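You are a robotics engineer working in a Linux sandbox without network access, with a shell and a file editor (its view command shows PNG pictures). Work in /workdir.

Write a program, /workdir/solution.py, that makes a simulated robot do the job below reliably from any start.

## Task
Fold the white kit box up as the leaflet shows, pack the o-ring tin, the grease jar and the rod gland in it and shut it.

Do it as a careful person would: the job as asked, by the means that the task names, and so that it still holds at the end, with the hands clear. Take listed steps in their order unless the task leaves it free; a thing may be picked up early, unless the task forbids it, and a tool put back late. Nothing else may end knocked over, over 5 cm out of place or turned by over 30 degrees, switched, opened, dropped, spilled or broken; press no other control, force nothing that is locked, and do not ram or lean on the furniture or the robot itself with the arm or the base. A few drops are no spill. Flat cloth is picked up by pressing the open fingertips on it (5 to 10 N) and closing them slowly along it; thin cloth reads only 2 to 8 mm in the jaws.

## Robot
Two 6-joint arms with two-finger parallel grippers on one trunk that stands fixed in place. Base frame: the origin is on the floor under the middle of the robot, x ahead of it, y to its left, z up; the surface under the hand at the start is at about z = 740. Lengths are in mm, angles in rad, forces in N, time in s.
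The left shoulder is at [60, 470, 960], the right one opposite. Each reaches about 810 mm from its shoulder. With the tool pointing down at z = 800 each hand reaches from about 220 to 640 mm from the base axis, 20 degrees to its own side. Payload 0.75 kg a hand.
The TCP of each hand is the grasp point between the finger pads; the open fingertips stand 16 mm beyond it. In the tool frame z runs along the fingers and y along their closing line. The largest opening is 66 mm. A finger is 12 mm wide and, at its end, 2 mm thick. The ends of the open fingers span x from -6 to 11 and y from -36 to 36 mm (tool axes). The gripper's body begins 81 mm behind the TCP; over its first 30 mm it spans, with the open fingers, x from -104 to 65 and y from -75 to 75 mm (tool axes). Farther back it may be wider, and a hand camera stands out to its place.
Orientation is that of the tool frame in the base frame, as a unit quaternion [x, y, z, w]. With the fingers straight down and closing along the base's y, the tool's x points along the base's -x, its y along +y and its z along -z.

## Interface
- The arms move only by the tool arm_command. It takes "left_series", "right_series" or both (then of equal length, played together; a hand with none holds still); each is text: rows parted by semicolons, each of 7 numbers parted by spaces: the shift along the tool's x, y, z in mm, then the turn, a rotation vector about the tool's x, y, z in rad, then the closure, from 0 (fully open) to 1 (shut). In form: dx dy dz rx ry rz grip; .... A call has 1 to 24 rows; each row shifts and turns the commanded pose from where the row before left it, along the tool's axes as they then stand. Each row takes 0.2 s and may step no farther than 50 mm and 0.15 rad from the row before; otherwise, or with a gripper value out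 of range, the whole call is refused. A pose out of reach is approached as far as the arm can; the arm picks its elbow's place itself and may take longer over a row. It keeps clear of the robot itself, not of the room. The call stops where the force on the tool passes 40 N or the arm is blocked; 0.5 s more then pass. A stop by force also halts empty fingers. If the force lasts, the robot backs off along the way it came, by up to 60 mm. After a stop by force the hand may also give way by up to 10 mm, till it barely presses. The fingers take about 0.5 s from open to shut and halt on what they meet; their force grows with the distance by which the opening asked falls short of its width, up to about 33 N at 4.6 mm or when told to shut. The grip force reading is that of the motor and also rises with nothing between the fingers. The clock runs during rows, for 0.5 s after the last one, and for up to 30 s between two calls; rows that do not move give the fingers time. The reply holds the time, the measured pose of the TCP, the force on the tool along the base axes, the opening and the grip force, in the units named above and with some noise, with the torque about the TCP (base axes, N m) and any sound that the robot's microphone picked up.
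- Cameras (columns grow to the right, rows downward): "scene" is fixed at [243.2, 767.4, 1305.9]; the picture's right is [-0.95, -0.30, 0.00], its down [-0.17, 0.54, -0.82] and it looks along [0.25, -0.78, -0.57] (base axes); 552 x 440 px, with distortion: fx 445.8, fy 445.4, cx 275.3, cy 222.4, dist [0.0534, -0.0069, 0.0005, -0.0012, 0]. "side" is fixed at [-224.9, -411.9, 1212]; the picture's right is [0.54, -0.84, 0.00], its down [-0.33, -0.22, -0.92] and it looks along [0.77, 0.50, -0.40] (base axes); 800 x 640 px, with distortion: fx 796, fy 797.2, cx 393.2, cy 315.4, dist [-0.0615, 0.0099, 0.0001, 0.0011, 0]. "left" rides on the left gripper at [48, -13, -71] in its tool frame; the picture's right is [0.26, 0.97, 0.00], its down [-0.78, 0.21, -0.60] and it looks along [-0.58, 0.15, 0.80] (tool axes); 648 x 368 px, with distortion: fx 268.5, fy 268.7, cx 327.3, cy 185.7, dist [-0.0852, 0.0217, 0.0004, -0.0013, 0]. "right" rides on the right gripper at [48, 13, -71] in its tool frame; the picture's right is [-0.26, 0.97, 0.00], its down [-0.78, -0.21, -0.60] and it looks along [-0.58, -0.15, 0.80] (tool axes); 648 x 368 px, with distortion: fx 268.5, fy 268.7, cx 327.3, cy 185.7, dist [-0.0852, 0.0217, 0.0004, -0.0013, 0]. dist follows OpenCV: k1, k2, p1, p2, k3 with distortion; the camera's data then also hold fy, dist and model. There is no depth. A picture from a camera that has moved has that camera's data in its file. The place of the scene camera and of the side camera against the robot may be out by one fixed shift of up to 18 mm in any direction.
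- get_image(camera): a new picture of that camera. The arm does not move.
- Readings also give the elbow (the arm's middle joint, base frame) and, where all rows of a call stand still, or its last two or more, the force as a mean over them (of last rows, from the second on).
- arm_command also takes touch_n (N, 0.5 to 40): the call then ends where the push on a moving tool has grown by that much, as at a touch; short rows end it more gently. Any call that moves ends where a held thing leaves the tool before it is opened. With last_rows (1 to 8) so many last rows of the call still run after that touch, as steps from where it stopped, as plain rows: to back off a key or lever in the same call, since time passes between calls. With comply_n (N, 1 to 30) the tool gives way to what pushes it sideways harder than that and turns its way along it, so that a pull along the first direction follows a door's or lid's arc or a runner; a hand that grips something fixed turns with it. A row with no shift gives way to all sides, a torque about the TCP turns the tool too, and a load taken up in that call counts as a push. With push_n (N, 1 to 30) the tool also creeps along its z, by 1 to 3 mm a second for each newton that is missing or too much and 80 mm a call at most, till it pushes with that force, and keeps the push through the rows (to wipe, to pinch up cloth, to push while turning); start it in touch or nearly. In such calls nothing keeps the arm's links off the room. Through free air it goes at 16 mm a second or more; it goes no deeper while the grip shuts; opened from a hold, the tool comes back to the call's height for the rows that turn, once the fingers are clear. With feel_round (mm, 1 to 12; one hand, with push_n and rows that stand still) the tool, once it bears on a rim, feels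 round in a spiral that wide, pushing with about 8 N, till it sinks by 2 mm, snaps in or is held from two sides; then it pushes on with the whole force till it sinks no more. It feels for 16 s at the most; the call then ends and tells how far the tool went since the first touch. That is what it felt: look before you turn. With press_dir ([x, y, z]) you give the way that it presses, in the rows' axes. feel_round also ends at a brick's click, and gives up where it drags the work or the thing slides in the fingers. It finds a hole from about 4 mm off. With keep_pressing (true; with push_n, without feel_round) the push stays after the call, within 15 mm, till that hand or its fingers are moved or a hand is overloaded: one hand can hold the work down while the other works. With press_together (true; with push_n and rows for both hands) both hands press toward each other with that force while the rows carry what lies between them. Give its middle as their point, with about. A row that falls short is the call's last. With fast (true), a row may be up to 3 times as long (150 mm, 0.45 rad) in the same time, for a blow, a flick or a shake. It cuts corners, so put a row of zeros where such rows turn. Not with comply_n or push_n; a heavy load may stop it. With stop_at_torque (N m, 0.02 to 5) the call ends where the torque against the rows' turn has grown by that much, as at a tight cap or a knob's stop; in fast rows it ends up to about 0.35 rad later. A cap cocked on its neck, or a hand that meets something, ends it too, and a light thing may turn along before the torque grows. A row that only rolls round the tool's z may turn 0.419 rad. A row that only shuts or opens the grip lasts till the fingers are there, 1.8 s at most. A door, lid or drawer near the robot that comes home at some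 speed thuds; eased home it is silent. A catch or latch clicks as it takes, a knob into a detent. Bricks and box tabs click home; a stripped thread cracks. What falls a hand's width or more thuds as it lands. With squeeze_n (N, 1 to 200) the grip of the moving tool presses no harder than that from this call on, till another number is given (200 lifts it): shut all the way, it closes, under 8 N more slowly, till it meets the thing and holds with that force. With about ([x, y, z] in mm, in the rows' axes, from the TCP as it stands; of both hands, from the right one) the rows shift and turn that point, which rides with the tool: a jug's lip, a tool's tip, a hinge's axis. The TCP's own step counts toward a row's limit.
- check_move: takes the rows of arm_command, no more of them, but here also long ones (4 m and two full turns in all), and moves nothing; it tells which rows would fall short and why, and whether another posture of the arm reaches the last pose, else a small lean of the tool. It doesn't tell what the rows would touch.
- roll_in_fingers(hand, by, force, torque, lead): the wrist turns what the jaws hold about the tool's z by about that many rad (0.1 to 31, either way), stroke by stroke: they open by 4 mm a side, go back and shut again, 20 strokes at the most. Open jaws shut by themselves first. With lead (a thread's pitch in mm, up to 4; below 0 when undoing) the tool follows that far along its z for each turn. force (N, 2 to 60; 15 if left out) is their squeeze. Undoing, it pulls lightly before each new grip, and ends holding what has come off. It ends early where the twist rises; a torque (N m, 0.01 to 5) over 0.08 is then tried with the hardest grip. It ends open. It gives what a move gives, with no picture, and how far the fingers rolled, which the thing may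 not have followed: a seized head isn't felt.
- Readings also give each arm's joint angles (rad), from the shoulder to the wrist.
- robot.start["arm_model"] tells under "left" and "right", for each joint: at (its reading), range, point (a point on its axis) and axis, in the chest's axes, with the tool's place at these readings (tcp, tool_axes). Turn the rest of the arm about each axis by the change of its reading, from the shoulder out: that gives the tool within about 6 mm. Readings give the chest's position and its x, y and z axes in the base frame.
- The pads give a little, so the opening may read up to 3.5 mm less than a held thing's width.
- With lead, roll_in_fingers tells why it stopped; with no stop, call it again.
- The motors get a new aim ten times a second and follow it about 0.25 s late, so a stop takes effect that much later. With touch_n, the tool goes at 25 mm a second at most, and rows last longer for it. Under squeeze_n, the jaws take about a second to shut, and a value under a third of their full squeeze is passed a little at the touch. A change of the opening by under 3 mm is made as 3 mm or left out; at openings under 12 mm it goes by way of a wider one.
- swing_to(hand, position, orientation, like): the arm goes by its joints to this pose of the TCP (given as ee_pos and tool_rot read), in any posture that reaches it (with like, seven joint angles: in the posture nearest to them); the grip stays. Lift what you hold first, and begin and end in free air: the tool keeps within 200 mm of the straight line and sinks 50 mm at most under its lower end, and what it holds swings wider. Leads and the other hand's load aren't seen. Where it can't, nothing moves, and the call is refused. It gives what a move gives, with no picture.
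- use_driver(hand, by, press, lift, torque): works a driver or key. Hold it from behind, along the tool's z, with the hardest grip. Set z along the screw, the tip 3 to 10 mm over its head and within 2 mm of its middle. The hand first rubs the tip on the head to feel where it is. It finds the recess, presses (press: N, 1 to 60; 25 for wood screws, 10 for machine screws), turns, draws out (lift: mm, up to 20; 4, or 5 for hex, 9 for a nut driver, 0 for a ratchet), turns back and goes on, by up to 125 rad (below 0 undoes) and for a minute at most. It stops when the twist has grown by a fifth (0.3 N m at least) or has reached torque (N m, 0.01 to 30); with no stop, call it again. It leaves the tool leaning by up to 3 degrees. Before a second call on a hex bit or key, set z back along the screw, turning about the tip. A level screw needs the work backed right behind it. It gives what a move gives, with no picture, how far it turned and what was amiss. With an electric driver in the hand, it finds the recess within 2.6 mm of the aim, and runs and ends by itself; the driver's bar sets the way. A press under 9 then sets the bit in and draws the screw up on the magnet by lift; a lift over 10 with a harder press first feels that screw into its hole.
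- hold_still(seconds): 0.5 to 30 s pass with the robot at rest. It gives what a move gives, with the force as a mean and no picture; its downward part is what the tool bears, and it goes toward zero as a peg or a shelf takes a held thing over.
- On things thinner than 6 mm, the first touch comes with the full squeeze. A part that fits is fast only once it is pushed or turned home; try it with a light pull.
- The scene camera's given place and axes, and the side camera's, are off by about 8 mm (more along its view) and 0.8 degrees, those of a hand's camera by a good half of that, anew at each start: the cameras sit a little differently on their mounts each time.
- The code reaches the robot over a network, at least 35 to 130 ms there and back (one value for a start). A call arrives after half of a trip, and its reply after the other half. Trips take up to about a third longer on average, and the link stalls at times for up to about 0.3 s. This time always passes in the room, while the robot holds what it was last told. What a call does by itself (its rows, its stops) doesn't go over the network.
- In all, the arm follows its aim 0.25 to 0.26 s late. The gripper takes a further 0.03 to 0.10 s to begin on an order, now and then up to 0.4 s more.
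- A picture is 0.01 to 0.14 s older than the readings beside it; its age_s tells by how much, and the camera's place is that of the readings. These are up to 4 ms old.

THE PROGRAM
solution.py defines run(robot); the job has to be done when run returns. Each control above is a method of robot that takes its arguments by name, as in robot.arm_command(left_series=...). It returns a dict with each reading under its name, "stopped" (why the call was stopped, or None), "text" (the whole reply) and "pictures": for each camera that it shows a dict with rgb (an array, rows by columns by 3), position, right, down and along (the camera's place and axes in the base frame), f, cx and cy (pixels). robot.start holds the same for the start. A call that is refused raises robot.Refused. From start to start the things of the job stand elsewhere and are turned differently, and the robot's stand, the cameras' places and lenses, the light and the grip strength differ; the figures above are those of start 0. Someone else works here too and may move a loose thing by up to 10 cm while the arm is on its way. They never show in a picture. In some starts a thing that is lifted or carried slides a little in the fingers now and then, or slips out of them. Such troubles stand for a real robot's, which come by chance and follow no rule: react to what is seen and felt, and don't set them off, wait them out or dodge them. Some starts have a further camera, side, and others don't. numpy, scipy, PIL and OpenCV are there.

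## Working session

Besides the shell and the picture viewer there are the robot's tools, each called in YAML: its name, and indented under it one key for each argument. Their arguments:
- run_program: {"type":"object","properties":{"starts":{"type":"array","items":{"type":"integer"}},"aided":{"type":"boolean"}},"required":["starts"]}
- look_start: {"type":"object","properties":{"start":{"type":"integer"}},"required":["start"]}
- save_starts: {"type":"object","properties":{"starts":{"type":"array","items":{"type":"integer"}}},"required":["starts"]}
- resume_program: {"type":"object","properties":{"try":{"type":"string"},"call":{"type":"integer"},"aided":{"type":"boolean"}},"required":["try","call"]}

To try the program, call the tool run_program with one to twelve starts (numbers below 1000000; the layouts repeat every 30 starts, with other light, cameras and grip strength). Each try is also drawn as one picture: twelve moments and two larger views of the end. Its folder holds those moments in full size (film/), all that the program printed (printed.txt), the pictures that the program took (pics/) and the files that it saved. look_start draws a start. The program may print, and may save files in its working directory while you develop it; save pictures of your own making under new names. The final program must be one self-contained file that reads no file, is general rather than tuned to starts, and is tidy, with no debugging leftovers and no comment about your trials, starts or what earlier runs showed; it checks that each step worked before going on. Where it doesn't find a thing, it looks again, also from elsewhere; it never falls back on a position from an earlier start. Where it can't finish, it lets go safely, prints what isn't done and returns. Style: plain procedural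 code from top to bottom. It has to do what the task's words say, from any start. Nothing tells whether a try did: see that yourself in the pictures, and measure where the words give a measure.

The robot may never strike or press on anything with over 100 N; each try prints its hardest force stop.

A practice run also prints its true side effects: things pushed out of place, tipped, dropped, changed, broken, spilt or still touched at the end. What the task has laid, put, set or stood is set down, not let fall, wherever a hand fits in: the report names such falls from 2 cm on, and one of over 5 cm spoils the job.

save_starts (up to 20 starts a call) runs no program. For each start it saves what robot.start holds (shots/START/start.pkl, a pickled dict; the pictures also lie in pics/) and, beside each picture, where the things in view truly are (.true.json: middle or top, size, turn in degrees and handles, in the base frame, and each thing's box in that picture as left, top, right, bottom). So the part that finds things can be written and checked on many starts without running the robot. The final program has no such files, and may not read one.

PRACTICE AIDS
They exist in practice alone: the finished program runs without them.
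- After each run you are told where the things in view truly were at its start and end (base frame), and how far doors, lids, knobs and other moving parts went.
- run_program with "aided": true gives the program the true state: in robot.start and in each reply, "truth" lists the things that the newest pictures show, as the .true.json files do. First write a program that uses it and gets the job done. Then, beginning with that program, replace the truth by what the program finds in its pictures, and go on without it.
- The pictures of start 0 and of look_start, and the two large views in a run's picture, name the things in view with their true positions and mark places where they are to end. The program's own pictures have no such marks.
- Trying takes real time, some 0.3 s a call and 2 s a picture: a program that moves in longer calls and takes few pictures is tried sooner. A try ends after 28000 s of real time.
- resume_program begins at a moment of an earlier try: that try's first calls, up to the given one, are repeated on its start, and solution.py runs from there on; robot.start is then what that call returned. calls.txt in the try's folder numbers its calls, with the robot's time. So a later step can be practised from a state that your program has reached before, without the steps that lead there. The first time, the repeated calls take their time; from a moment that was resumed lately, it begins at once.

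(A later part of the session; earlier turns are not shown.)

```bash
cd /workdir; cat dev/model.py dev/ops.py dev/do.py dev/do2.py dev/do3.py
```

```text
def mirror(P,sx=1,sy=1): return np.array(P,float)*[sx,sy]
def sym(P): return np.r_[mirror(P),mirror(P,-1)[::-1]]
# name: parent, point on the crease, outward direction, outline
PANELS={'base':(None,(0,0),(1,0),sym([(96.5,-86.6),(96.5,86.6)]))}
for s,n in((1,'right'),(-1,'left')):
    PANELS[n+' side']=('base',(96.5*s,0),(s,0),mirror([(96.5,-83.3),(149.5,-83.3),(149.5,83.3),(96.5,83.3)],s))
    for e,m in((-1,' front ear'),(1,' back ear')):
        PANELS[n+m]=(n+' side',(123*s,83.3*e),(0,e),mirror([(99.3,83.3),(147.5,83.3),(147.5,123),(138,143),(99.3,143)],s,e))
PANELS['front wall']=('base',(0,-86.6),(0,-1),sym([(97.8,-86.6),(97.8,-139.5)]))
PANELS['wall top']=('front wall',(0,-139.5),(0,-1),sym([(94.1,-139.5),(94.1,-146.4)]))
PANELS['inner wall']=('wall top',(0,-146.4),(0,-1),sym([(94.1,-146.4),(91.4,-198.4),(71,-198.4),(68,-201.4),(38,-201.4),(35,-198.4)]))
PANELS['back wall']=('base',(0,86.6),(0,1),sym([(96.5,86.6),(96.5,139.4)]))
PANELS['lid']=('back wall',(0,139.4),(0,1),sym([(91.5,139.4),(91.5,301)]))
for s,n in((1,'right'),(-1,'left')):
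    PANELS[n+' lid wing']=('lid',(91.5*s,220),(s,0),mirror([(91.5,143),(104.7,150.2),(115.6,159.9),(123.6,171),(130.9,184.5),(136,195.7),(135.3,276.7),(91.5,293.9)],s))
PANELS['lid flap']=('lid',(0,301),(0,1),sym([(85.6,301),(74.7,344.8)]))
def panel_frames(ang):
    out={}
    for n,(par,p,d,_) in PANELS.items():
        if par is None: out[n]=np.eye(4); continue
        R=turn(np.cross([*d,0],UP),ang.get(n,0)); p=np.array([*p,CARD/2]); out[n]=out[par]@H(R,p-R@p)
    return out
def tip_pose(R,p,side=0,op=0):
    """tool pose with the lowest corner of a fingertip at height p[2], its inner edge over p[:2]"""
    c=np.array([[x,y,0] for x in(-4.9,4.9) for y in((-2.1,2.1) if side==0 else (0,2.1*side))])@R.T
    return H(R,np.asarray(p,float)-[0,0,c[:,2].min()]-R@[2.8,side*op/2,16.07])
def seg(keys,step=6):
    """keys: (T,g,F) -> rows"""
    out=[keys[0]]
    for (A,ga,Fa),(B,gb,Fb) in zip(keys,keys[1:]):
        L=line(A,B,step,.08); n=len(L)
        out+=[(T,ga+(gb-ga)*(i+1)/n,np.array(Fa)+(np.array(Fb)-Fa)*(i+1)/n) for i,T in enumerate(L)]
    return out
Z3=np.zeros(3)
class Flap:
    def __init__(s,hinge,out,ahead,tilt):
        s.o=np.array([*hinge,0.]); s.n=np.array([*out,0.]); s.a=np.array([*ahead,0.]); s.tilt=tilt
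    def ori(s,lean):
        R=turn(np.cross(UP,s.n),lean)@turn(np.cross(s.a,UP),s.tilt); return R@frame(-UP,np.cross(UP,s.a))
    def tip(s,r,z,lean):
        return tip_pose(s.ori(lean),s.o+s.n*r+UP*z,np.sign(np.cross(UP,s.a)@s.n),66)
    def polar(s,r,t,lean,along=0,across=0,z0=0):
        t=np.radians(t); u=s.n*np.cos(t)+UP*np.sin(t); v=-s.n*np.sin(t)+UP*np.cos(t)
        return s.tip(r*np.cos(t),z0+r*np.sin(t),lean),0.,-along*u+across*v
    def pick(s,w,top=40,push=6,lift=2):
        P=seg([(s.tip(w+8,12,5),0.,Z3),(s.tip(w+8,0,5),0.,Z3)],4)+[(s.tip(w+x,0,5),0.,-2*UP) for x in(8,5,2,0)]
        P+=[s.polar(w,0,5,f*push) for f in(.5,1,1)]+[s.polar(w,t,5,push,lift) for t in np.linspace(0,top,9)[1:]]
        return P+seg([P[-1],(s.tip(w+14,w*np.sin(np.radians(top)),5),0.,Z3),(s.tip(w+14,12,12),0.,Z3)],10)[1:]
    def fold(s,w,end,force):
        r=w*.72; k=[(s.tip(w+14,12,12),0.,Z3),(s.tip(w+10,2,12),0.,Z3),(s.tip(w-2,2,12),0.,Z3),(s.tip(w*.75,w*.28,12),0.,-3*s.n),(s.tip(w*.4,w*.5,12),0.,-3*s.n)]
        k+=[s.polar(r,t,12+max(0,t-90)*.2,0,force*t/end,2.7) for t in np.linspace(90,end,4)]
        return seg(k)
    def leave(s,w,last):
        return seg([last,(s.tip(0,w*.8,15),0.,Z3),(s.tip(22,w*.8,10),0.,Z3),(s.tip(22,w+25,5),0.,Z3)],12)
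def hold_pose(h,B,p,tilt,az=None,roll=0):
    if az is None: az=azim(h,app(B,[*p,0]))-np.degrees(np.arctan2(B[1,0],B[0,0]))
    return tip_pose(ori(az,tilt,roll),[*p,CARD])
def ear_path(s,e,tilt,end=135):
    """s: side, e: end; the inner finger sweeps the ear round its crease, then both pinch it to the side"""
    a=np.array([0,-e,0.]); R=turn(np.cross(a,UP),tilt)@frame(-UP,np.cross(UP,a)); side=-s*np.sign(np.cross(UP,a)[0])
    x0=96.5+6; z=28
    def at(u,v,op,z=z): return tip_pose(R,[s*(x0-u),e*(83.3+v),z],side,op),1-op/66,Z3
    k=[at(-32,40,66,75),at(-32,40,66),at(0,38,66),at(25,27,66),at(38,5,66),at(40,-15,66),at(38,-30,50),at(30,-34,33)]
    return seg(k,8)
def hold2(h,p,tilt,away):
    """closing axis along y, leaning back along y, housing toward x*away"""
    a=np.array([0,1. if h=='right' else -1.,0])
    return tip_pose(turn(np.cross(a,UP),tilt)@frame(-UP,[0,away,0]),[*p,CARD])
def world(P): B=boxT(); return [(B@T,g,B[:3,:3]@F) for T,g,F in P]
def lifted(T,dz): return H(np.eye(3),[0,0,dz])@T
def other(h): return 'left' if h=='right' else 'right'
def ready(h): return H(ori(-40 if h=='left' else 40,10),[340,290 if h=='left' else -260,940])
def approach(h,T,g,dz=None):
    z=max(T[2,3]+20,TABLE+120); travel(h,lifted(T,z-T[2,3]),g); move(h,T,step=20)
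def retreat(h):
    T=goal(h); move(h,lifted(T,max(15,TABLE+120-T[2,3])),step=20); travel(h,ready(h))
def press(h,Tb,f=20):
    T=boxT()@Tb; approach(h,lifted(T,10),1.)
    play({h:[(lifted(T,z),1.,Z3) for z in(6,3,0)]+[(T,1.,-f*k*UP) for k in(.2,.5,1)]},'press')
def hold3(p,ry,rx,rz): return tip_pose(Ry(ry)@Rx(rx)@Rz(rz)@DOWN,[*p,CARD])
def see(tag=''): look(tag,('scene','side')); truebox()
def place(x,y,yaw,pr,pl):
    a=S.x[24:27].copy(); b=np.array([np.radians(yaw),x,y]); n=int(max(np.linalg.norm(b[1:]-a[1:])/10,abs(b[0]-a[0])*25))+2
    Bs=[H(Rz(np.degrees(v[0])),[*v[1:],TABLE]) for v in np.linspace(a,b,n)]; P={}
    for h,p in(('right',pr),('left',pl)):
        for tilt in range(0,55,5):
            Ts=[tip_pose(ori(azim(h,app(B,[*p,0])),tilt),app(B,[*p,CARD])) for B in Bs]
            if max(ik(h,T)[1] for T in Ts)<520: break
        press(h,inv(Bs[0])@Ts[0],8); P[h]=[(T,1.,-8*UP) for T in Ts]
    play(P,'drag')
    for h in HANDS: retreat(h)
    see('placed')
def crease(h,f,w,Th,end=138,force=5,**k):
    press(other(h),Th); P=world(f.pick(w,**k)); approach(h,P[0][0],0.); play({h:P},'pick'); see('picked')
    P=f.fold(w,end,force); play({h:world(P)},'fold'); S.robot.hold_still(seconds=5); S.calls+=1; look('held',('side',h))
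    play({h:world(f.leave(w,P[-1]))}); retreat(h); retreat(other(h)); see('creased')
def ear(s,e):
    h='left' if e>0 else 'right'; press(other(h),hold2(other(h),(-s*10,-e*25),20,-s),15)
    P=world(ear_path(s,e,30 if s>0 else 15)); approach(h,P[0][0],0.); k=len(P)*2//3
    play({h:P[:k]},'sweep'); look('swept',('side',h)); play({h:P[k:]},'pinch'); S.robot.hold_still(seconds=4); S.calls+=1; look('held',('side',h))
    play({h:[(P[-1][0],0.)]*3}); retreat(h); retreat(other(h)); see('ear')
def offset(h,p=(2.8,0,16)): return boxT()[:3,:3].T@(app(tool(h),p)-app(goal(h),p))
def act(h,P,tag='',brace=0.):
    """rows in the box frame; the other hand keeps pressing and leans against the push"""
    P=world(P); paths={h:P}
    if brace: o=other(h); paths[o]=[(goal(o),S.grip[o],-S.press*UP-brace*F*[1,1,0]) for _,_,F in P]
    return play(paths,tag,still=(other(h),))
def press(h,Tb,f=20):
    T=boxT()@Tb; approach(h,lifted(T,10),1.); S.press=f
    play({h:[(lifted(T,z),1.,Z3) for z in(6,3,0)]+[(T,1.,-f*k*UP) for k in(.2,.5,1)]},'press')
class Flap:
    def __init__(s,hinge,out,ahead,tilt,w,skew=4):
        s.o=np.array([*hinge,0.]); s.n=np.array([*out,0.]); s.a=np.array([*ahead,0.]); s.tilt=tilt; s.w=w
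        s.side=np.sign(np.cross(UP,s.a)@s.n); s.skew=skew
    def ori(s,lean):
        return Rz(s.skew*s.side)@turn(np.cross(UP,s.n),lean)@turn(np.cross(s.a,UP),s.tilt)@frame(-UP,np.cross(UP,s.a))
    def at(s,r,z,lean,F=Z3,op=66):
        R=s.ori(lean); c=np.array([[x,s.side*op/2,16.07] for x in(-2.1,7.7)])@R.T
        return H(R,s.o+s.n*r+UP*z-c[c[:,2].argmin()]),1-op/66,F
    def polar(s,r,t,lean,along=0,across=0,z0=0,op=66):
        t=np.radians(t); u=s.n*np.cos(t)+UP*np.sin(t); v=-s.n*np.sin(t)+UP*np.cos(t)
        return s.at(r*np.cos(t),z0+r*np.sin(t),lean,-along*u+across*v,op)
def pick(h,f,top=40,push=8,lift=2):
    w=f.w; L=6; approach(h,boxT()@f.at(w+9,12,L)[0],0.)
    act(h,[f.at(w+9,z,L) for z in(8,4,1,0)]+[f.at(w+9,0,L,-k*UP) for k in(3,6)],'down')
    act(h,[f.at(w+x,0,L,-6*UP-3*f.n) for x in(7,4,2,0)]+[f.at(w,0,L,-5*UP-k*f.n) for k in(7,10,10)],'edge',.4)
    e=offset(h); w+=e@f.n; z=e[2]; log('   edge at',e@f.n,z)
    P=[f.polar(w,0,L,push,k,z) for k in(-3,-1)]+[f.polar(w,t,L,push,lift*min(1,t/15),z) for t in(1,3,6,10,15,20,25,30,35,top)]
    act(h,P+seg([P[-1],f.at(w+14,w*np.sin(np.radians(top)),L),f.at(w+14,12,12)],10)[1:],'pick',.6)
def fold(h,f,end=138,force=5,op=30):
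    w=f.w; r=w*.72
    k=[f.at(w+14,12,12),f.at(w+10,1,12),f.at(w-2,1,12),f.at(w*.75,w*.28,12,-3*f.n),f.at(w*.4,w*.5,12,-3*f.n,(op+66)/2)]
    k+=[f.polar(r,t,12+max(0,t-90)*.2,0,force*t/end,2.7,op) for t in np.linspace(90,end,4)]
    act(h,seg(k),'fold',.6); S.robot.hold_still(seconds=5); S.calls+=1; look('held',('side',h))
    act(h,seg([k[-1],f.at(0,w*.8,15,Z3,op),f.at(18,w*.8,10,Z3,op+10),f.at(18,w+25,5,Z3,op+10)],12),'leave',.6)
def crease(h,f,Th,end=138,force=5,**k):
    press(other(h),Th); pick(h,f,**k); see('picked'); fold(h,f,end,force); retreat(h); retreat(other(h)); see('creased')
def ready(h): return H(ori(-40 if h=='left' else 40,10),[300,400 if h=='left' else -300,960])
def wait(t): S.r=S.robot.hold_still(seconds=t); S.calls+=1
def tipin(h,f):
    op=S.r[h+'_opening']; p=app(inv(boxT())@tool(h),[[x,f.side*op/2,16.07] for x in(-2.1,7.7)]); p=p[p[:,2].argmin()]-f.o
    return p@f.n,p[2]
def probe(h,f,name,tag):
    snap('side'); r,z=tipin(h,f); b=S.truth['white kit box']
    log('   *',tag,'tip r %.1f z %.1f R %.1f ang %.1f'%(r,z,np.hypot(r,z),np.degrees(np.arctan2(z,r))),'flap',S.truth[name]['now'],b['centre'],b['yaw'],b['tilt'])
def pick(h,f,push=6,lift=2.5,top=48):
    w=f.w; L=8; approach(h,boxT()@f.at(w+9,12,L)[0],0.)
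    act(h,[f.at(w+9,z,L) for z in(8,4,1,0)]+[f.at(w+9,0,L,-k*UP) for k in(2,4)]+[f.at(w+x,0,L,-4*UP-3*f.n) for x in(7,4,2,0)]+[f.at(w,0,L,-3*UP-k*f.n) for k in(6,8,8)],'edge',.3)
    w,z=tipin(h,f)
    act(h,[f.polar(w,0,L,push,k,z) for k in(-2,0)]+[f.polar(w,t,L,push,lift*min(1,t/15),z) for t in np.r_[np.array([.3,1,2.5,5])*53/w,np.linspace(9*53/w,top,int(w/6.5))]],'lift',.3); wait(2); look('lifted',('side',))
    r,z=tipin(h,f); log('   picked w %.1f R %.1f ang %.1f'%(w,np.hypot(r,z),np.degrees(np.arctan2(z,r))))
    act(h,seg([f.polar(w,top,L,push/2),f.at(w+10,w*.6,L),f.at(w+10,12,12)],10),'off',.3)
def fold(h,f,name,end=138,force=5,op=30):
    w=f.w; r=w*.72
    k=[f.at(w+10,12,12),f.at(w+6,3,12),f.at(w*.88,3,12),f.at(w*.75,w*.3,12,-2*f.n),f.at(w*.4,w*.5,12,-3*f.n,(op+66)/2)]
    k+=[f.polar(r,t,12+max(0,t-90)*.2,0,force*t/end,2.7,op) for t in np.linspace(90,end,4)]
    act(h,seg(k),'fold',.3); wait(5); probe(h,f,name,'held')
    act(h,seg([k[-1],f.at(0,w*.8,15,Z3,op),f.at(18,w*.8,10,Z3,op+10),f.at(18,w+25,5,Z3,op+10)],12),'leave',.3)
def crease(h,f,name,Th,**k):
    press(other(h),Th,16); pick(h,f); fold(h,f,name,**k); retreat(h); retreat(other(h)); see('creased')
def ear(s,e):
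    h='left' if e>0 else 'right'; press(other(h),hold2(other(h),(-s*10,-e*25),20,-s),12)
    P=ear_path(s,e,30 if s>0 else 15); approach(h,boxT()@P[0][0],0.); k=len(P)*2//3
    act(h,P[:k],'sweep',.3); look('swept',('side',h)); act(h,P[k:],'pinch',.3); wait(4); look('held',('side',h))
    act(h,[(P[-1][0],0.,Z3)]*3); retreat(h); retreat(other(h)); see('ear')
def ear_pose(s,e,t,flip,side=86,tilt=10,r=38,depth=9):
    n=('right' if s>0 else 'left'); m=n+(' back ear' if e>0 else ' front ear')
    z=Rz(s*e*tilt)@[-s,0,0]; R=frame(z,UP*flip)
    return panel_frames({n+' side':side,m:t})[m]@H(R,np.array([s*(147.5-depth),e*(83.3+r),CARD/2])-R@[2.8,0,0])
def place(x,y,yaw,pr,pl):
    a=S.x[24:27].copy(); b=np.array([np.radians(yaw),x,y]); n=int(max(np.linalg.norm(b[1:]-a[1:])/10,abs(b[0]-a[0])*25))+3
    Bs=[H(Rz(np.degrees(v[0])),[*v[1:],TABLE]) for v in np.linspace(a,b,n)]; P={}
    for h,p in(('right',pr),('left',pl)):
        for tilt in range(0,55,5):
            Ts=[tip_pose(ori(azim(h,app(B,[*p,0])),tilt),app(B,[*p,CARD])) for B in Bs]
            if max(ik(h,T)[1] for T in Ts)<500: break
        d=app(Bs[-1],[*p,0])-app(Bs[0],[*p,0]); F=-8*UP+3*d/(np.linalg.norm(d)+2)
        press(h,inv(Bs[0])@Ts[0],8); P[h]=[(T,1.,F) for T in Ts]+[(Ts[-1],1.,F),(Ts[-1],1.,-6*UP)]
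    play(P,'drag')
    for h in HANDS: retreat(h)
    see('placed')
def ear(s,e,end=142):
    h='left' if e>0 else 'right'; o=other(h); press(o,hold_pose(o,boxT(),(0,-170 if e>0 else 200),10),12)
    at=lambda t,g:(ear_pose(s,e,t,-e,tilt=0),g,Z3); T=boxT()@at(0,.5)[0]
    approach(h,lifted(T,40),.4); move(h,T,step=12,tag='down'); act(h,[at(0,g) for g in(.7,1,1,1)],'grip'); look('gripped',('side',))
    act(h,[at(t,1.) for t in np.linspace(0,end,20)],'turn'); wait(4); look('held',('side',h))
    act(h,[at(t,1.) for t in np.linspace(end,83,9)],'back'); act(h,[at(83,.6)]*3,'open'); retreat(h); retreat(o); see('ear'); look('',('left','right'))
def front():
    h='right'; f=Flap((0,-86.6),(0,-1),(1,0),12,112); w=f.w
    press('left',hold2('left',(0,40),30,1),16); pick(h,f,push=7,lift=1.6,top=50); look('picked',('side',))
    if S.truth['front wall']['now']<3: raise SystemExit
    k=[f.at(w+10,12,12),f.at(w+4,5,15),f.at(w-14,5,20),f.at(w-22,28,20),f.at(68,45,20,-1*f.n),f.at(30,45,12,-2*f.n),f.at(0,45,6,-3*f.n)]
    act(h,seg(k,8),'stand',.3); wait(2); look('stood',('side',h))
    act(h,seg([k[-1],f.at(45,45,12),f.at(80,75,12),f.at(80,125,12),f.at(160,125,20),f.at(160,45,20)],15),'leave',.3); look('left',('side',h)); save('stood')
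def roll():
    h='right'; f=Flap((0,-86.6),(0,-1),(1,0),12,112,0)
    def at(r,z,lean,op,F=Z3): R=f.ori(lean); return H(R,f.o+f.n*r+UP*z-R@[2.8,-f.side*op/2,16.07]),1-op/66,F
    k=[at(98,68,20,66),at(20,66,15,66,-2*f.n),at(-15,66,8,66,-4*f.n),at(-32,58,4,55,-3*f.n-4*UP)]
    act(h,seg(k,8),'over',.3); look('over',('side',h))
    k=[k[-1],at(-36,46,2,42,-6*UP),at(-34,34,0,38,-5*UP),at(-26,25,0,30,-4*UP)]
    act(h,seg(k,4),'down',.3); look('down',('side',h))
    k=[k[-1],at(-16,20,0,19),at(-7,18,0,7),at(-3.5,18,0,0)]
    act(h,seg(k,3)+[k[-1]]*3,'pinch'); wait(2); look('pinched',('side',h))
    act(h,[at(-16,18,0,25)]*3,'open'); retreat(h); retreat('left'); see('rolled'); look('',HANDS)
```

```bash
cd /workdir; cat dev/do4.py dev/do5.py dev/do6.py
```

```text
def uv(a): a=np.radians(a); return np.array([np.cos(a),np.sin(a)])
def break_inner(fw0=47):
    h='right'; f=Flap((0,-86.6),(0,-1),(1,0),12,112,0)
    def at(fw,iw,s,g,pull=0):
        R=f.ori(90-fw-iw); r,z=59.8*uv(fw)+s*uv(fw+iw); a,b=pull*uv(fw)
        return H(R,f.o+f.n*r+UP*(z+1.35)-R@[2.8,0,0]),g,f.n*a+UP*b
    act(h,seg([(inv(boxT())@goal(h),S.grip[h],Z3),at(fw0,0,90,.3),at(fw0,0,30,.3)],15)+[at(fw0,0,30,g) for g in(.6,1,1,1)],'grip'); look('gripped',('side',))
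    for a,b in((0,.4),(.4,1)):
        act(h,[at(fw0+(22-fw0)*t,98*t,30,1.,4) for t in np.linspace(a,b,9)],'bend',.3); look('bent',('side',))
    wait(3); look('held',('side',))
    act(h,[at(22+(45-22)*t,98-43*t,30,1.) for t in np.linspace(0,1,6)]+[at(45,55,30,.4)]*3+seg([at(45,55,30,.4),at(45,55,90,.4)],15),'let go'); look('broken',('side','scene'))
def roll():
    h='right'; f=Flap((0,-86.6),(0,-1),(1,0),12,112,0)
    def at(r,z,lean,op,F=Z3): R=f.ori(lean); return H(R,f.o+f.n*r+UP*z-R@[2.8,-f.side*op/2,16.07]),1-op/66,F
    act(h,seg([(inv(boxT())@goal(h),S.grip[h],Z3),at(60,115,20,66),at(60,80,20,66)],20),'to')
    k=[at(60,80,20,66),at(20,80,18,66,-1*f.n),at(-15,74,10,66,-2*f.n-UP),at(-33,62,4,55,-1*f.n-3*UP)]
    act(h,seg(k,8),'over',.3); look('over',('side',h))
    k=[k[-1],at(-36,50,2,45,-3*UP),at(-34,36,0,42,-3*UP),at(-28,25,0,34,-2*UP)]
    act(h,seg(k,4),'down',.3); look('down',('side',h)); save('down')
    k=[k[-1],at(-16,20,0,19),at(-7,18,0,7),at(-3.5,18,0,0)]
    act(h,seg(k,3)+[k[-1]]*3,'pinch'); wait(2); look('pinched',('side',h))
    act(h,[at(-16,18,0,25)]*3,'open'); look('opened',('side',h)); retreat(h); retreat('left'); see('rolled'); look('',HANDS)
def here(h): return inv(boxT())@goal(h),S.grip[h],Z3
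def roll():
    h='right'; f=Flap((0,-86.6),(0,-1),(1,0),12,112,0)
    def at(r,z,lean,op,F=Z3): R=f.ori(lean); return H(R,f.o+f.n*r+UP*z-R@[2.8,-f.side*op/2,16.07]),1-op/66,F
    act(h,seg([here(h),at(60,115,20,66),at(60,80,20,66)],20),'to')
    k=[at(60,80,20,66),at(20,80,20,66,-1*f.n),at(-15,74,20,66,-2*f.n-UP),at(-31,62,22,60,-1*f.n-2*UP),at(-32,56,22,48,-2*UP),at(-32,51,20,42,-3*UP)]
    act(h,seg(k,6),'over',.3); look('over',('side',))
    k=[k[-1],at(-29,40,12,35,-3*UP),at(-22,28,5,26,-2*UP)]
    act(h,seg(k,3),'down',.3); look('down',('side',h)); save('down')
    k=[k[-1],at(-14,22,0,17),at(-7,20,0,7),at(-3.5,20,0,0)]
    act(h,seg(k,3)+[k[-1]]*3,'pinch'); wait(2); look('pinched',('side',h)); save('pinched')
    act(h,[at(-16,20,0,25)]*3,'open'); look('opened',('side',h))
def fold(h,f,name,end=138,force=5,op=30,over=0):
    w=f.w; r=w*.74
    k=[f.at(w+10,12,12),f.at(w+6,3,12),f.at(w*.88,3,12),f.at(w*.75,w*.3,12,-2*f.n),f.at(w*.4,w*.5,12,-3*f.n,(op+66)/2)]
    k+=[f.polar(r,t,12+max(0,t-90)*.2,0,force*t/end,2.7,op) for t in np.linspace(90,end,4)]
    P=seg(k)
    if over:
        for u in np.linspace(0,1,6)[1:]: T,g,F=f.polar(r,end+(152-end)*u,22,0,force,2.7,op); P.append((T,g,F-u*over*UP))
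        k.append(P[-1])
    act(h,P,'fold',.3); wait(2); probe(h,f,name,'held'); wait(2); probe(h,f,name,'held'); angles()
    act(h,seg([k[-1],f.at(-w*.4,w*.65,18,Z3,op),f.at(0,w*.8,15,Z3,op),f.at(18,w*.8,10,Z3,op+10),f.at(18,w+25,5,Z3,op+10)],12),'leave',.3)
def ear(s,e,end=142,t0=-15,side=88):
    h='left' if e>0 else 'right'; o=other(h); press(o,hold_pose(o,boxT(),(0,-170 if e>0 else 200),10),12)
    at=lambda t,g:(ear_pose(s,e,t,-e,side,tilt=0),g,Z3); T=boxT()@at(t0,.5)[0]
    approach(h,lifted(T,40),.3); move(h,T,step=12,tag='down'); act(h,[at(t0,g) for g in(.7,1,1,1)],'grip')
    act(h,[at(t,1.) for t in np.linspace(t0,end,20)],'turn'); wait(2); look('held',('side',))
    act(h,[at(t,1.) for t in np.linspace(end,83,9)],'back'); act(h,[at(83,.6)]*3,'open'); retreat(h); retreat(o); see('ear')
def tip_tray(s,e,top=40):
    h='left' if e>0 else 'right'; p=np.array([0,86.6*e,1.35])
    def at(a,g,F=Z3): R=Rx(-e*a); return H(R,p-R@p)@ear_pose(s,e,86,-e,88,tilt=0,r=34,depth=16),g,F
    T=boxT()@at(0,1)[0]; approach(h,lifted(T,45),.5); move(h,T,step=12,tag='down'); act(h,[at(0,g) for g in(.7,1,1,1)],'grip')
    act(h,[at(a,1.,-2*UP) for a in np.linspace(0,top,12)],'tilt'); wait(1); look('tilted',('side','scene'))
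    act(h,[at(a,1.) for a in np.linspace(top,0,10)]+[at(0,.5)]*3,'back'); retreat(h); see('tipped')
def front():
    h='right'; f=Flap((0,-86.6),(0,-1),(1,0),12,112); w=f.w
    press('left',hold2('left',(0,40),30,1),14); approach(h,boxT()@f.at(w+10,12,12)[0],0.)
    k=[f.at(w+10,12,12),f.at(w+4,6,15),f.at(w-14,6,20),f.at(w-22,28,20),f.at(68,45,20,-1*f.n),f.at(30,45,12,-2*f.n),f.at(0,45,6,-3*f.n)]
    act(h,seg(k,8),'stand',.3); wait(1); look('stood',('side',h))
    act(h,seg([k[-1],f.at(45,45,12),f.at(80,75,12),f.at(80,125,12),f.at(160,125,20)],15),'leave',.3); look('left',('side',h)); save('stood')
def crease(h,f,name,Th,push=6,**k):
    press(other(h),Th,16); pick(h,f,push); fold(h,f,name,**k); retreat(h); retreat(other(h)); see('creased')
def clamp():
    h='right'; f=Flap((0,-86.6),(0,-1),(1,0),12,112,0)
    def at(r,z,lean,op,F=Z3): R=f.ori(lean); return H(R,f.o+f.n*r+UP*z-R@[2.8,-f.side*op/2,16.07]),1-op/66,F
    k=[at(-24,28,0,28),at(-31,24,0,35),at(-31,12,0,35,-2*UP)]
    act(h,seg(k,3)+[k[-1]]*2,'lower'); look('low',('side',h))
    k=[k[-1],at(-22,10,0,26,-2*UP),at(-14,9,0,17,-2*UP)]
    act(h,seg(k,2)+[k[-1]]*2,'pinch'); look('half',('side',h))
    k=[k[-1],at(-7,9,0,7),at(-3.5,9,0,0)]
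    act(h,seg(k,2)+[k[-1]]*3,'pinch'); wait(2); look('pinched',('side',h)); save('pinched')
    act(h,[at(-16,9,0,25)]*3,'open'); look('opened',('side',h))
def jaws(h,g,n=3,**kw):
    S.r=S.robot.arm_command(**{h+'_series':txt([[0]*6+[g]]*n)},**kw); S.calls+=1; S.grip[h]=g
    log('   >>',[l for l in S.r['text'].split('\n') if not l.startswith(('left_','right_','time_s','chest','left joints','right joints','truth','stops so far'))],S.r[h+'_opening'],S.r[h+'_grip_force'])
def flank(x,y,z,tilt=66):
    R=Rx(-tilt)@DOWN; s=-np.sign(R[2,1])
    return H(R,np.array([x,y,z])-R@[2.8,7*s,4])
def clamp_pose(x,z,y=-83.2,tilt=0): R=Ry(-tilt)@DOWN; return H(R,np.array([x,y,z])-R@[2.8,0,16.07])
def angles(tag=''):
    b=S.truth['white kit box']
    log('   [%s] #%d'%(tag,S.calls),b['centre'],b['yaw'],b['tilt'],' '.join(('%s=%.1f' if 'side' in n else '%s=%.0f')%(''.join(w[0] for w in n.split()),S.truth[n]['now']) for n in PANELS if n in S.fresh and abs(S.truth[n].get('now',0))>1.5)); S.fresh=set()
def tipof(h): return app(tool(h),[2.8,0,16])
def press(h,Tb,f=20):
    T=boxT()@Tb; approach(h,lifted(T,10),1.); S.press=f
    play({h:[(lifted(T,z),1.,Z3) for z in(6,3,0)]+[(T,1.,-f*k*UP) for k in(.2,.5,1,1)]},'press'); S.anchor=tipof(h)
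def follow(h):
    p=tipof(h); S.x[25:27]+=(p-S.anchor)[:2]; S.anchor=p
def fold(h,f,name,end=132,force=4,op=30,over=0):
    w=f.w; r=w*.76; o=other(h); follow(o)
    k=[f.at(w+10,12,12),f.at(w+6,2.5,12),f.at(w*.88,2.5,12),f.at(w*.75,w*.3,12,-2*f.n),f.at(w*.4,w*.5,12,-3*f.n,(op+66)/2)]
    k+=[f.polar(r,t,12+max(0,t-90)*.2,0,force*t/end,2.7,op) for t in np.linspace(90,end,4)]
    act(h,seg(k),'fold',.5)
    if over:
        follow(o); P=[]
        for u in np.linspace(0,1,7): T,g,F=f.polar(r,end+(150-end)*u,21,0,0,2.7,op); P.append((T,g,-(force+u*over)*UP))
        act(h,P,'overfold',.5); k.append(P[-1])
    wait(4); probe(h,f,name,'held'); angles()
    act(h,seg([k[-1],f.at(-w*.4,w*.65,18,Z3,op),f.at(0,w*.8,15,Z3,op),f.at(18,w*.8,10,Z3,op+10),f.at(18,w+25,5,Z3,op+10)],12),'leave',.3)
def ear(s,e,end=157,t0=-20,side=89):
    h='left' if e>0 else 'right'; o=other(h); press(o,hold_pose(o,boxT(),(0,-170 if e>0 else 200),10),12)
    at=lambda t,g:(ear_pose(s,e,t,-e,side,tilt=0,r=45,depth=4),g,Z3); T=boxT()@at(t0,.5)[0]
    approach(h,lifted(T,40),.2); move(h,T,step=12,tag='down'); act(h,[at(t0,g) for g in(.7,1,1,1)],'grip')
    act(h,[at(t,1.) for t in np.linspace(t0,end,22)],'turn'); wait(4); look('held',('side',))
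    act(h,[at(t,1.) for t in np.linspace(end,90,9)],'back'); act(h,[at(90,.6)]*3,'open'); retreat(h); retreat(o); see('ear')
def break_top(fw0=47):
    h='right'; f=Flap((0,-86.6),(0,-1),(1,0),12,112,0)
    def at(fw,wt,s,g,pull=0):
        R=f.ori(90-fw-wt); r,z=52.9*uv(fw)+s*uv(fw+wt); a,b=pull*uv(fw)
        return H(R,f.o+f.n*r+UP*(z+1.35)-R@[2.8,0,0]),g,f.n*a+UP*b
    act(h,seg([here(h),at(fw0,0,97,.3),at(fw0,0,37,.3)],15)+[at(fw0,0,37,g) for g in(.6,1,1,1)],'grip'); look('gripped',('side',))
    act(h,[at(fw0+(70-fw0)*t,0,37,1.,-12*t) for t in(.25,.5,.75,1)]+[at(70,42*t,37,1.,-12) for t in np.linspace(0,1,8)],'bend',.3); look('bent',('side',))
    act(h,[at(70-45*t,42+55*t,37,1.,-12+9*t) for t in np.linspace(0,1,9)],'bend',.3); wait(3); look('held',('side',))
    act(h,[at(25+(43-25)*t,97-47*t,37,1.) for t in np.linspace(0,1,6)]+[at(43,50,37,.4)]*3+seg([at(43,50,37,.4),at(43,50,97,.4)],15),'let go'); look('broken',('side','scene'))
def roll():
    h='right'; f=Flap((0,-86.6),(0,-1),(1,0),12,112,0)
    def at(r,z,lean,op,F=Z3): R=f.ori(lean); return H(R,f.o+f.n*r+UP*z-R@[2.8,-f.side*op/2,16.07]),1-op/66,F
    act(h,seg([here(h),at(70,115,20,66),at(70,78,20,66)],20),'to'); follow('left')
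    k=[at(70,78,20,66),at(20,78,20,66,-1*f.n),at(-15,72,20,66,-2*f.n-UP),at(-38,60,22,64,-1*f.n-2*UP)]
    act(h,seg(k,6),'over',.3); look('over',('side',))
    k=[k[-1],at(-43,50,20,57,-3*UP),at(-41,36,12,49,-4*UP)]
    act(h,seg(k,3),'down',.3); look('down',('side',h)); save('down')
    k=[k[-1],at(-33,24,5,38,-4*UP),at(-22,16,0,25,-3*UP)]
    act(h,seg(k,3)+[k[-1]]*2,'down'); look('low',('side',h)); retreat('left'); save('low')
    jaws(h,1.); look('shut',('side',h)); jaws(h,.55); look('open',('side',))
def resync():
    for h in HANDS: S.dir[h]=S.dir[h]*0; S.cmd[h]=felt_cmd(h); S.goal[h]=tool(h); S.trust[h]=0
def about(p,R): p=np.array(p,float); return H(R,p-R@p)
def edge_grip(ang,name,p,toward,flip):
    R=frame([*toward,0],UP*flip); return panel_frames(ang)[name]@H(R,np.array([*p,CARD/2])-R@[2.8,0,0])
def wall_grip(x,z,tilt,flip=0): R=Ry(-tilt)@Rz(180*flip)@DOWN; return H(R,np.array([x,-83.2,z])-R@[2.8,0,16.07])
def tip_path(angs,x=-30,tilt=15,flip=0): return [(about([0,86.6,1.35],Rx(-a))@wall_grip(x,18,tilt,flip),1.,Z3) for a in angs]
def wing_pose(s,t,bw,flip,tilt=25,r=33,y=272):
    n=('right' if s>0 else 'left')+' lid wing'; a=np.radians(tilt)
    return edge_grip({'back wall':bw,n:t},n,(s*(91.5+r),y),(-s*np.sin(a),-np.cos(a)),flip)
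def flap_pose(t,bw,flip,x=0,tilt=0): a=np.radians(tilt); return edge_grip({'back wall':bw,'lid flap':t},'lid flap',(x,333),(np.sin(a),-np.cos(a)),flip)
TRAY={n:90 for n in PANELS if 'side' in n or 'ear' in n or n in('front wall','wall top','inner wall')}
def grip_wall(h,x,tilt):
    T=boxT()@wall_grip(x,18,tilt); approach(h,lifted(T,55),.4); move(h,T,step=14,tag='down'); jaws(h,1.)
def back_up(top=90):
    h='left'; grip_wall(h,-30,15)
    act(h,[(T,g,-1.5*UP) for T,g,F in tip_path(np.linspace(0,top,24))],'tip'); wait(3); look('tipped',('side','scene'))
    act(h,tip_path(np.linspace(top,0,22)),'back'); jaws(h,.5); move(h,lifted(goal(h),70)); see('back')
def back_off(T,d): return T@H(np.eye(3),[0,0,-d])
def bend(h,pose,end,rest):
    T=boxT()@pose(0); travel(h,back_off(T,60),.3); move(h,T,step=12,tag='in'); jaws(h,1.); look('gripped',('side',))
    act(h,[(pose(t),1.,Z3) for t in np.linspace(0,end,int(end/6))],'turn'); wait(4); look('held',('side','scene'))
    act(h,[(pose(t),1.,Z3) for t in np.linspace(end,rest,10)],'back'); jaws(h,.6); move(h,back_off(goal(h),90),step=20); look('bent',('side','scene'))
_play=play
def play(paths,tag='',still=(),**kw):
    if not _play(paths,tag,still,**kw) and 'held thing' not in str(S.r['stopped']): look('abort'); raise SystemExit
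    return True
def carry(x,y,yaw,h='right'):
    G=inv(boxT())@goal(h); B=H(Rz(yaw),[x,y,TABLE]); move(h,[lifted(goal(h),3),lifted(B@G,3),B@G],step=12,tag='carry',extra=1); S.x[24:27]=np.radians(yaw),x,y
def back_up(top=90):
    h='left'; grip_wall(h,-15,8)
    act(h,[(T,g,-2*UP) for T,g,F in tip_path(np.linspace(0,top,24),-15,8)],'tip'); wait(3); look('tipped',('side','scene'))
    act(h,tip_path(np.linspace(top,0,22),-15,8),'back'); jaws(h,.5); move(h,lifted(goal(h),70)); see('back')
def pinch_flap(h,bw):
    F=panel_frames({'back wall':bw})['lid']; a=np.radians(10); R=frame([np.sin(a),-np.cos(a),0],-UP)
    def at(y,z,op): return F@H(R,np.array([0,y,z-op/2])-R@[2.8,0,16.07]),1-op/66,Z3
    k=[at(345,29,48),at(301,30,48),at(286,27,42),at(274,21,32),at(268,14,20)]
    T=boxT()@k[0][0]; travel(h,back_off(T,40),k[0][1]); move(h,T,step=15)
    act(h,seg(k,5),'sweep'); look('swept',('side','scene')); jaws(h,1.); wait(4); look('pinched',('side','scene'))
    jaws(h,.1); act(h,seg([at(268,32,60),at(345,32,60),at(375,32,60)],15),'leave'); look('flap',('side','scene'))
def lid_tip(bw,l,y,lean,off=0):
    p=app(panel_frames({'back wall':bw,'lid':l})['lid'],[0,y,-off]); R=Rx(-lean)@Rz(90)@DOWN
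    return H(R,p-R@[2.8,0,16.07])
def shut(bw):
    h='left'; P=[(lid_tip(b,0,270,l,3),1.,Z3) for b,l in zip(np.linspace(bw,90,12),np.linspace(75,45,12))]
    T=boxT()@lid_tip(bw-12,0,270,80,3); travel(h,back_off(T,90),1.); move(h,T,step=15)
    act(h,P,'raise'); look('raised',('side','scene'))
    act(h,[(lid_tip(90,l,270,45-l*.2,2),1.,Z3) for l in np.linspace(0,35,8)],'over'); look('over',('side','scene')); save('over')
    act(h,[(lid_tip(90,l,270,45-l*.2,1),1.,Z3) for l in np.linspace(35,55,5)],'over'); look('55',('side','scene'))
    jaws('right',.6); move('right',boxT()@H(np.eye(3),[0,-10,60])@inv(boxT())@goal('right'),step=15); retreat('right'); look('free',('side','scene'))
    act(h,[(lid_tip(90,l,270,45-l*.2,0),1.,Z3) for l in np.linspace(55,78,7)],'down'); look('78',('side','scene'))
    act(h,[(lid_tip(90,l,270,45-l*.2,0),1.,-(l-78)*.6*UP) for l in np.linspace(78,90,7)],'down'); wait(3); look('90',('side','scene'))
    retreat(h); see('shut')
def lid_tip(bw,l,y,lean,off=0):
    p=app(panel_frames({'back wall':bw,'lid':l})['lid'],[0,y,-off]); R=Rx(-lean)@Rz(-90)@DOWN
    return H(R,p-R@[2.8,0,16.07])
def shut(bw):
    h='left'; P=[(lid_tip(b,0,272,l,3),1.,Z3) for b,l in zip(np.linspace(bw,90,14),np.linspace(72,45,14))]
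    T=boxT()@lid_tip(bw-7,0,272,74,3); travel(h,back_off(T,55),1.); move(h,T,step=15)
    act(h,P,'raise'); look('raised',('side','scene'))
    act(h,[(lid_tip(90,l,272,45-l*.2,2),1.,Z3) for l in np.linspace(0,27,7)],'over'); look('over',('side','scene')); save('over')
    jaws('right',.65); move('right',lifted(goal('right'),42),step=15); move('right',boxT()@H(np.eye(3),[0,-120,10])@inv(boxT())@goal('right'),step=20); retreat('right'); look('free',('side','scene'))
    act(h,[(lid_tip(90,l,272,45-l*.2,1),1.,Z3) for l in np.linspace(27,55,8)],'over'); look('55',('side','scene'))
    act(h,[(lid_tip(90,l,272,45-l*.2,0),1.,Z3) for l in np.linspace(55,78,7)],'down'); look('78',('side','scene'))
    act(h,[(lid_tip(90,l,272,45-l*.2,0),1.,-(l-78)*.6*UP) for l in np.linspace(78,90,7)],'down'); wait(3); look('90',('side','scene'))
    retreat(h); see('shut')
def flap_at(bw,t,hand,op,F=Z3,r=27):
    L=panel_frames({'back wall':bw})['lid']; R=Rx(hand)@frame([0,-1,0],-UP); p=np.array([0,301,1.35])+Rx(t)@[0,r,-1.35]
    return L@H(R,p-R@[2.8,max(op,2.7)/2,16.07]),1-op/66,np.array(F,float)
def tuck_flap(bw):
    h='left'; T=boxT()@flap_at(bw,-7,-7,0)[0]; travel(h,back_off(T,50),.3); move(h,T,step=12,tag='in'); jaws(h,1.)
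    act(h,[flap_at(bw*max(0,1-t/100),t,t,0) for t in np.linspace(0,132,23)],'turn'); look('turned',('side','scene')); save('turned')
    F=np.array([0,-2.5,-4]); act(h,[flap_at(0,132,132,op,F*k) for op,k in((8,.5),(14,1),(14,1))],'open'); look('opened',('side','scene'))
    act(h,[flap_at(0,132+14*u,132-54*u,14+18*min(1,2*u),F) for u in np.linspace(0,1,10)],'pivot'); look('pivoted',('side','scene'))
    act(h,[flap_at(0,146+28*u,78,32,F*(1-u)-12*u*UP) for u in np.linspace(0,1,9)],'press'); wait(4); look('pressed',('side','scene'))
    act(h,[flap_at(b,t,78,32,Z3,r) for b,t,r in((0,165,27),(0,150,28),(0,130,30),(0,110,32),(0,90,34),(4,70,38),(8,55,48),(12,45,70),(20,45,100))],'leave'); look('flap',('side','scene'))
ITEMS={'o-ring tin':(53,23),'grease jar':(41,24),'rod gland':(45,22)}
def item_grip(p,az,tilt,z=11.): R=ori(az,tilt); return H(R,np.array([p[0],p[1],TABLE+z])-R@[2.8,0,9])
def pack(name,slot):
    h='right'; d,hh=ITEMS[name]; p=np.array(S.truth[name]['centre']); T=item_grip(p,azim(h,p),8)
    travel(h,lifted(T,75),0.); snap(h); move(h,T,step=14,tag='down'); jaws(h,1.,5); snap(h)
    q=app(boxT(),[*slot,0]); G=item_grip(q,np.degrees(S.x[24]),8,11+CARD)
    move(h,lifted(T,75),step=15,tag='lift'); travel(h,lifted(G,72)); look('above',('side',h))
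    move(h,[lifted(G,10)],step=14); move(h,lifted(G,-1),step=4,extra=1,tag='set'); look('set',('side',h)); log(S.truth[name])
    jaws(h,1-(d+11)/66); move(h,lifted(G,75),step=15); look('packed',(h,)); log(S.truth[name],app(inv(boxT()),S.truth[name]['centre']))
def stop_pose(y=-89,z=36,tilt=46,flip=-1): R=Rx(tilt)@Rz(90*flip)@DOWN; return H(R,np.array([0,y,z])-R@[2.8,0,16.07])
def shut(bw):
    T=boxT()@stop_pose(); travel('right',lifted(back_off(T,40),40),0.); move('right',[back_off(T,15),T],step=10,tag='stop'); look('stop',('side','right'))
    h='left'; P=[(lid_tip(b,0,272,l,3),1.,Z3) for b,l in zip(np.linspace(bw,90,14),np.linspace(72,45,14))]
    T=boxT()@lid_tip(bw-7,0,272,74,3); travel(h,back_off(T,55),1.); move(h,T,step=15)
    act(h,P,'raise'); look('raised',('side','scene'))
    act(h,[(lid_tip(90,l,272,45-l*.2,2),1.,Z3) for l in np.linspace(0,27,7)],'over'); look('over',('side','scene')); save('over')
    act(h,[(lid_tip(90,l,272,45-l*.2,1),1.,Z3) for l in np.linspace(27,55,8)],'over'); look('55',('side','scene'))
    act(h,[(lid_tip(90,l,272,45-l*.2,0),1.,Z3) for l in np.linspace(55,72,6)],'down'); look('72',('side','scene','right'))
    act(h,[(lid_tip(90,l,272,45-l*.2,0),1.,Z3) for l in np.linspace(72,80,4)],'down'); look('80',('side','scene','right'))
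    act(h,[(lid_tip(90,l,272,45-l*.2,0),1.,-(l-80)*.6*UP) for l in np.linspace(80,90,7)],'down'); wait(3); look('90',('side','scene','right')); save('down')
    retreat(h); see('shut'); move('right',back_off(goal('right'),30)); retreat('right'); see('end'); wait(10); see('end')
def overfold(s,end,hold,r=32):
    h='left'; R=ori(0,0)
    def at(t,F=0,r=r): a=np.radians(t); return tip_pose(R,[s*(91.5+r*np.cos(a)+5*np.sin(a)),236,CARD+1.35+r*np.sin(a)]),1.,F*np.array([-s*np.sin(a),0,np.cos(a)])
    T=boxT()@at(45,0,42)[0]; approach(h,T,1.)
    act(h,[at(t,4*max(0,t-80)/80) for t in np.linspace(60,end,16)],'overfold'); wait(1); look('held',('side','scene')); wait(hold); look('held',('side','scene'))
    act(h,[at(t) for t in np.linspace(end,60,8)],'back'); move(h,lifted(goal(h),50)); look('wing',('side','scene'))
def bend(h,pose,ends,rest):
    T=boxT()@pose(0); travel(h,back_off(T,60),.3); move(h,T,step=12,tag='in'); jaws(h,1.); a=0
    for end in ends:
        act(h,[(pose(t),1.,Z3) for t in np.linspace(a,end,int((end-a)/6)+2)],'turn'); a=end; look('turned',('side','scene'))
    wait(4); look('held',('side','scene'))
    act(h,[(pose(t),1.,Z3) for t in np.linspace(end,rest,10)],'back'); jaws(h,.6); move(h,back_off(goal(h),70),step=20); look('bent',('side','scene'))
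def wing_at(s,t,bw): return wing_pose(s,t,bw,s,np.interp(t,[105,140],[4,26]),38,274)
def shut(bw):
    T=boxT()@stop_pose(); travel('right',lifted(back_off(T,40),40),0.); move('right',[back_off(T,15),T],step=10,tag='stop')
    h='left'; P=[(lid_tip(b,0,272,l,3),1.,Z3) for b,l in zip(np.linspace(bw,90,14),np.linspace(72,45,14))]
    T=boxT()@lid_tip(bw-7,0,272,74,3); travel(h,back_off(T,55),1.); move(h,T,step=15)
    lid=lambda a,b,n,F=0:[(lid_tip(90,l,272,45-l*.2,1),1.,-F*(l-a)/(b-a)*UP) for l in np.linspace(a,b,n)]
    act(h,P+lid(0,62,14),'over'); look('over',('side','scene')); save('over')
    B=boxT(); move('right',[B@stop_pose(-104,40),B@stop_pose(-106,62)],step=8); act(h,lid(62,69,4)); look('69',('side','scene','right'))
    move('right',B@stop_pose(-72,61),step=4,extra=1,tag='push'); look('pushed',('side','scene','right')); save('pushed')
    act(h,lid(69,77,5),'in'); look('77',('side','scene','right'))
    move('right',[B@stop_pose(-98,62),B@stop_pose(-96,40)],step=6); look('away',('side','scene','right'))
    act(h,lid(77,91,9,7),'down'); wait(3); look('90',('side','scene','right')); save('down')
    move(h,lifted(goal(h),25),step=5); see('up'); retreat(h); move('right',back_off(goal('right'),30)); retreat('right'); see('end'); wait(20); see('end')
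def flap_push(l,f,r=28,tilt=46):
    p=app(panel_frames({'back wall':90,'lid':l,'lid flap':f})['lid flap'],[0,301+r,0]); R=Rx(tilt)@Rz(-90)@DOWN
    return H(R,p-R@[7.7,0,16.07])
def lidrows(a,b,n,F=0): return [(lid_tip(90,l,272,45-l*.2,1),1.,-F*(l-a)/(b-a)*UP) for l in np.linspace(a,b,n)]
```

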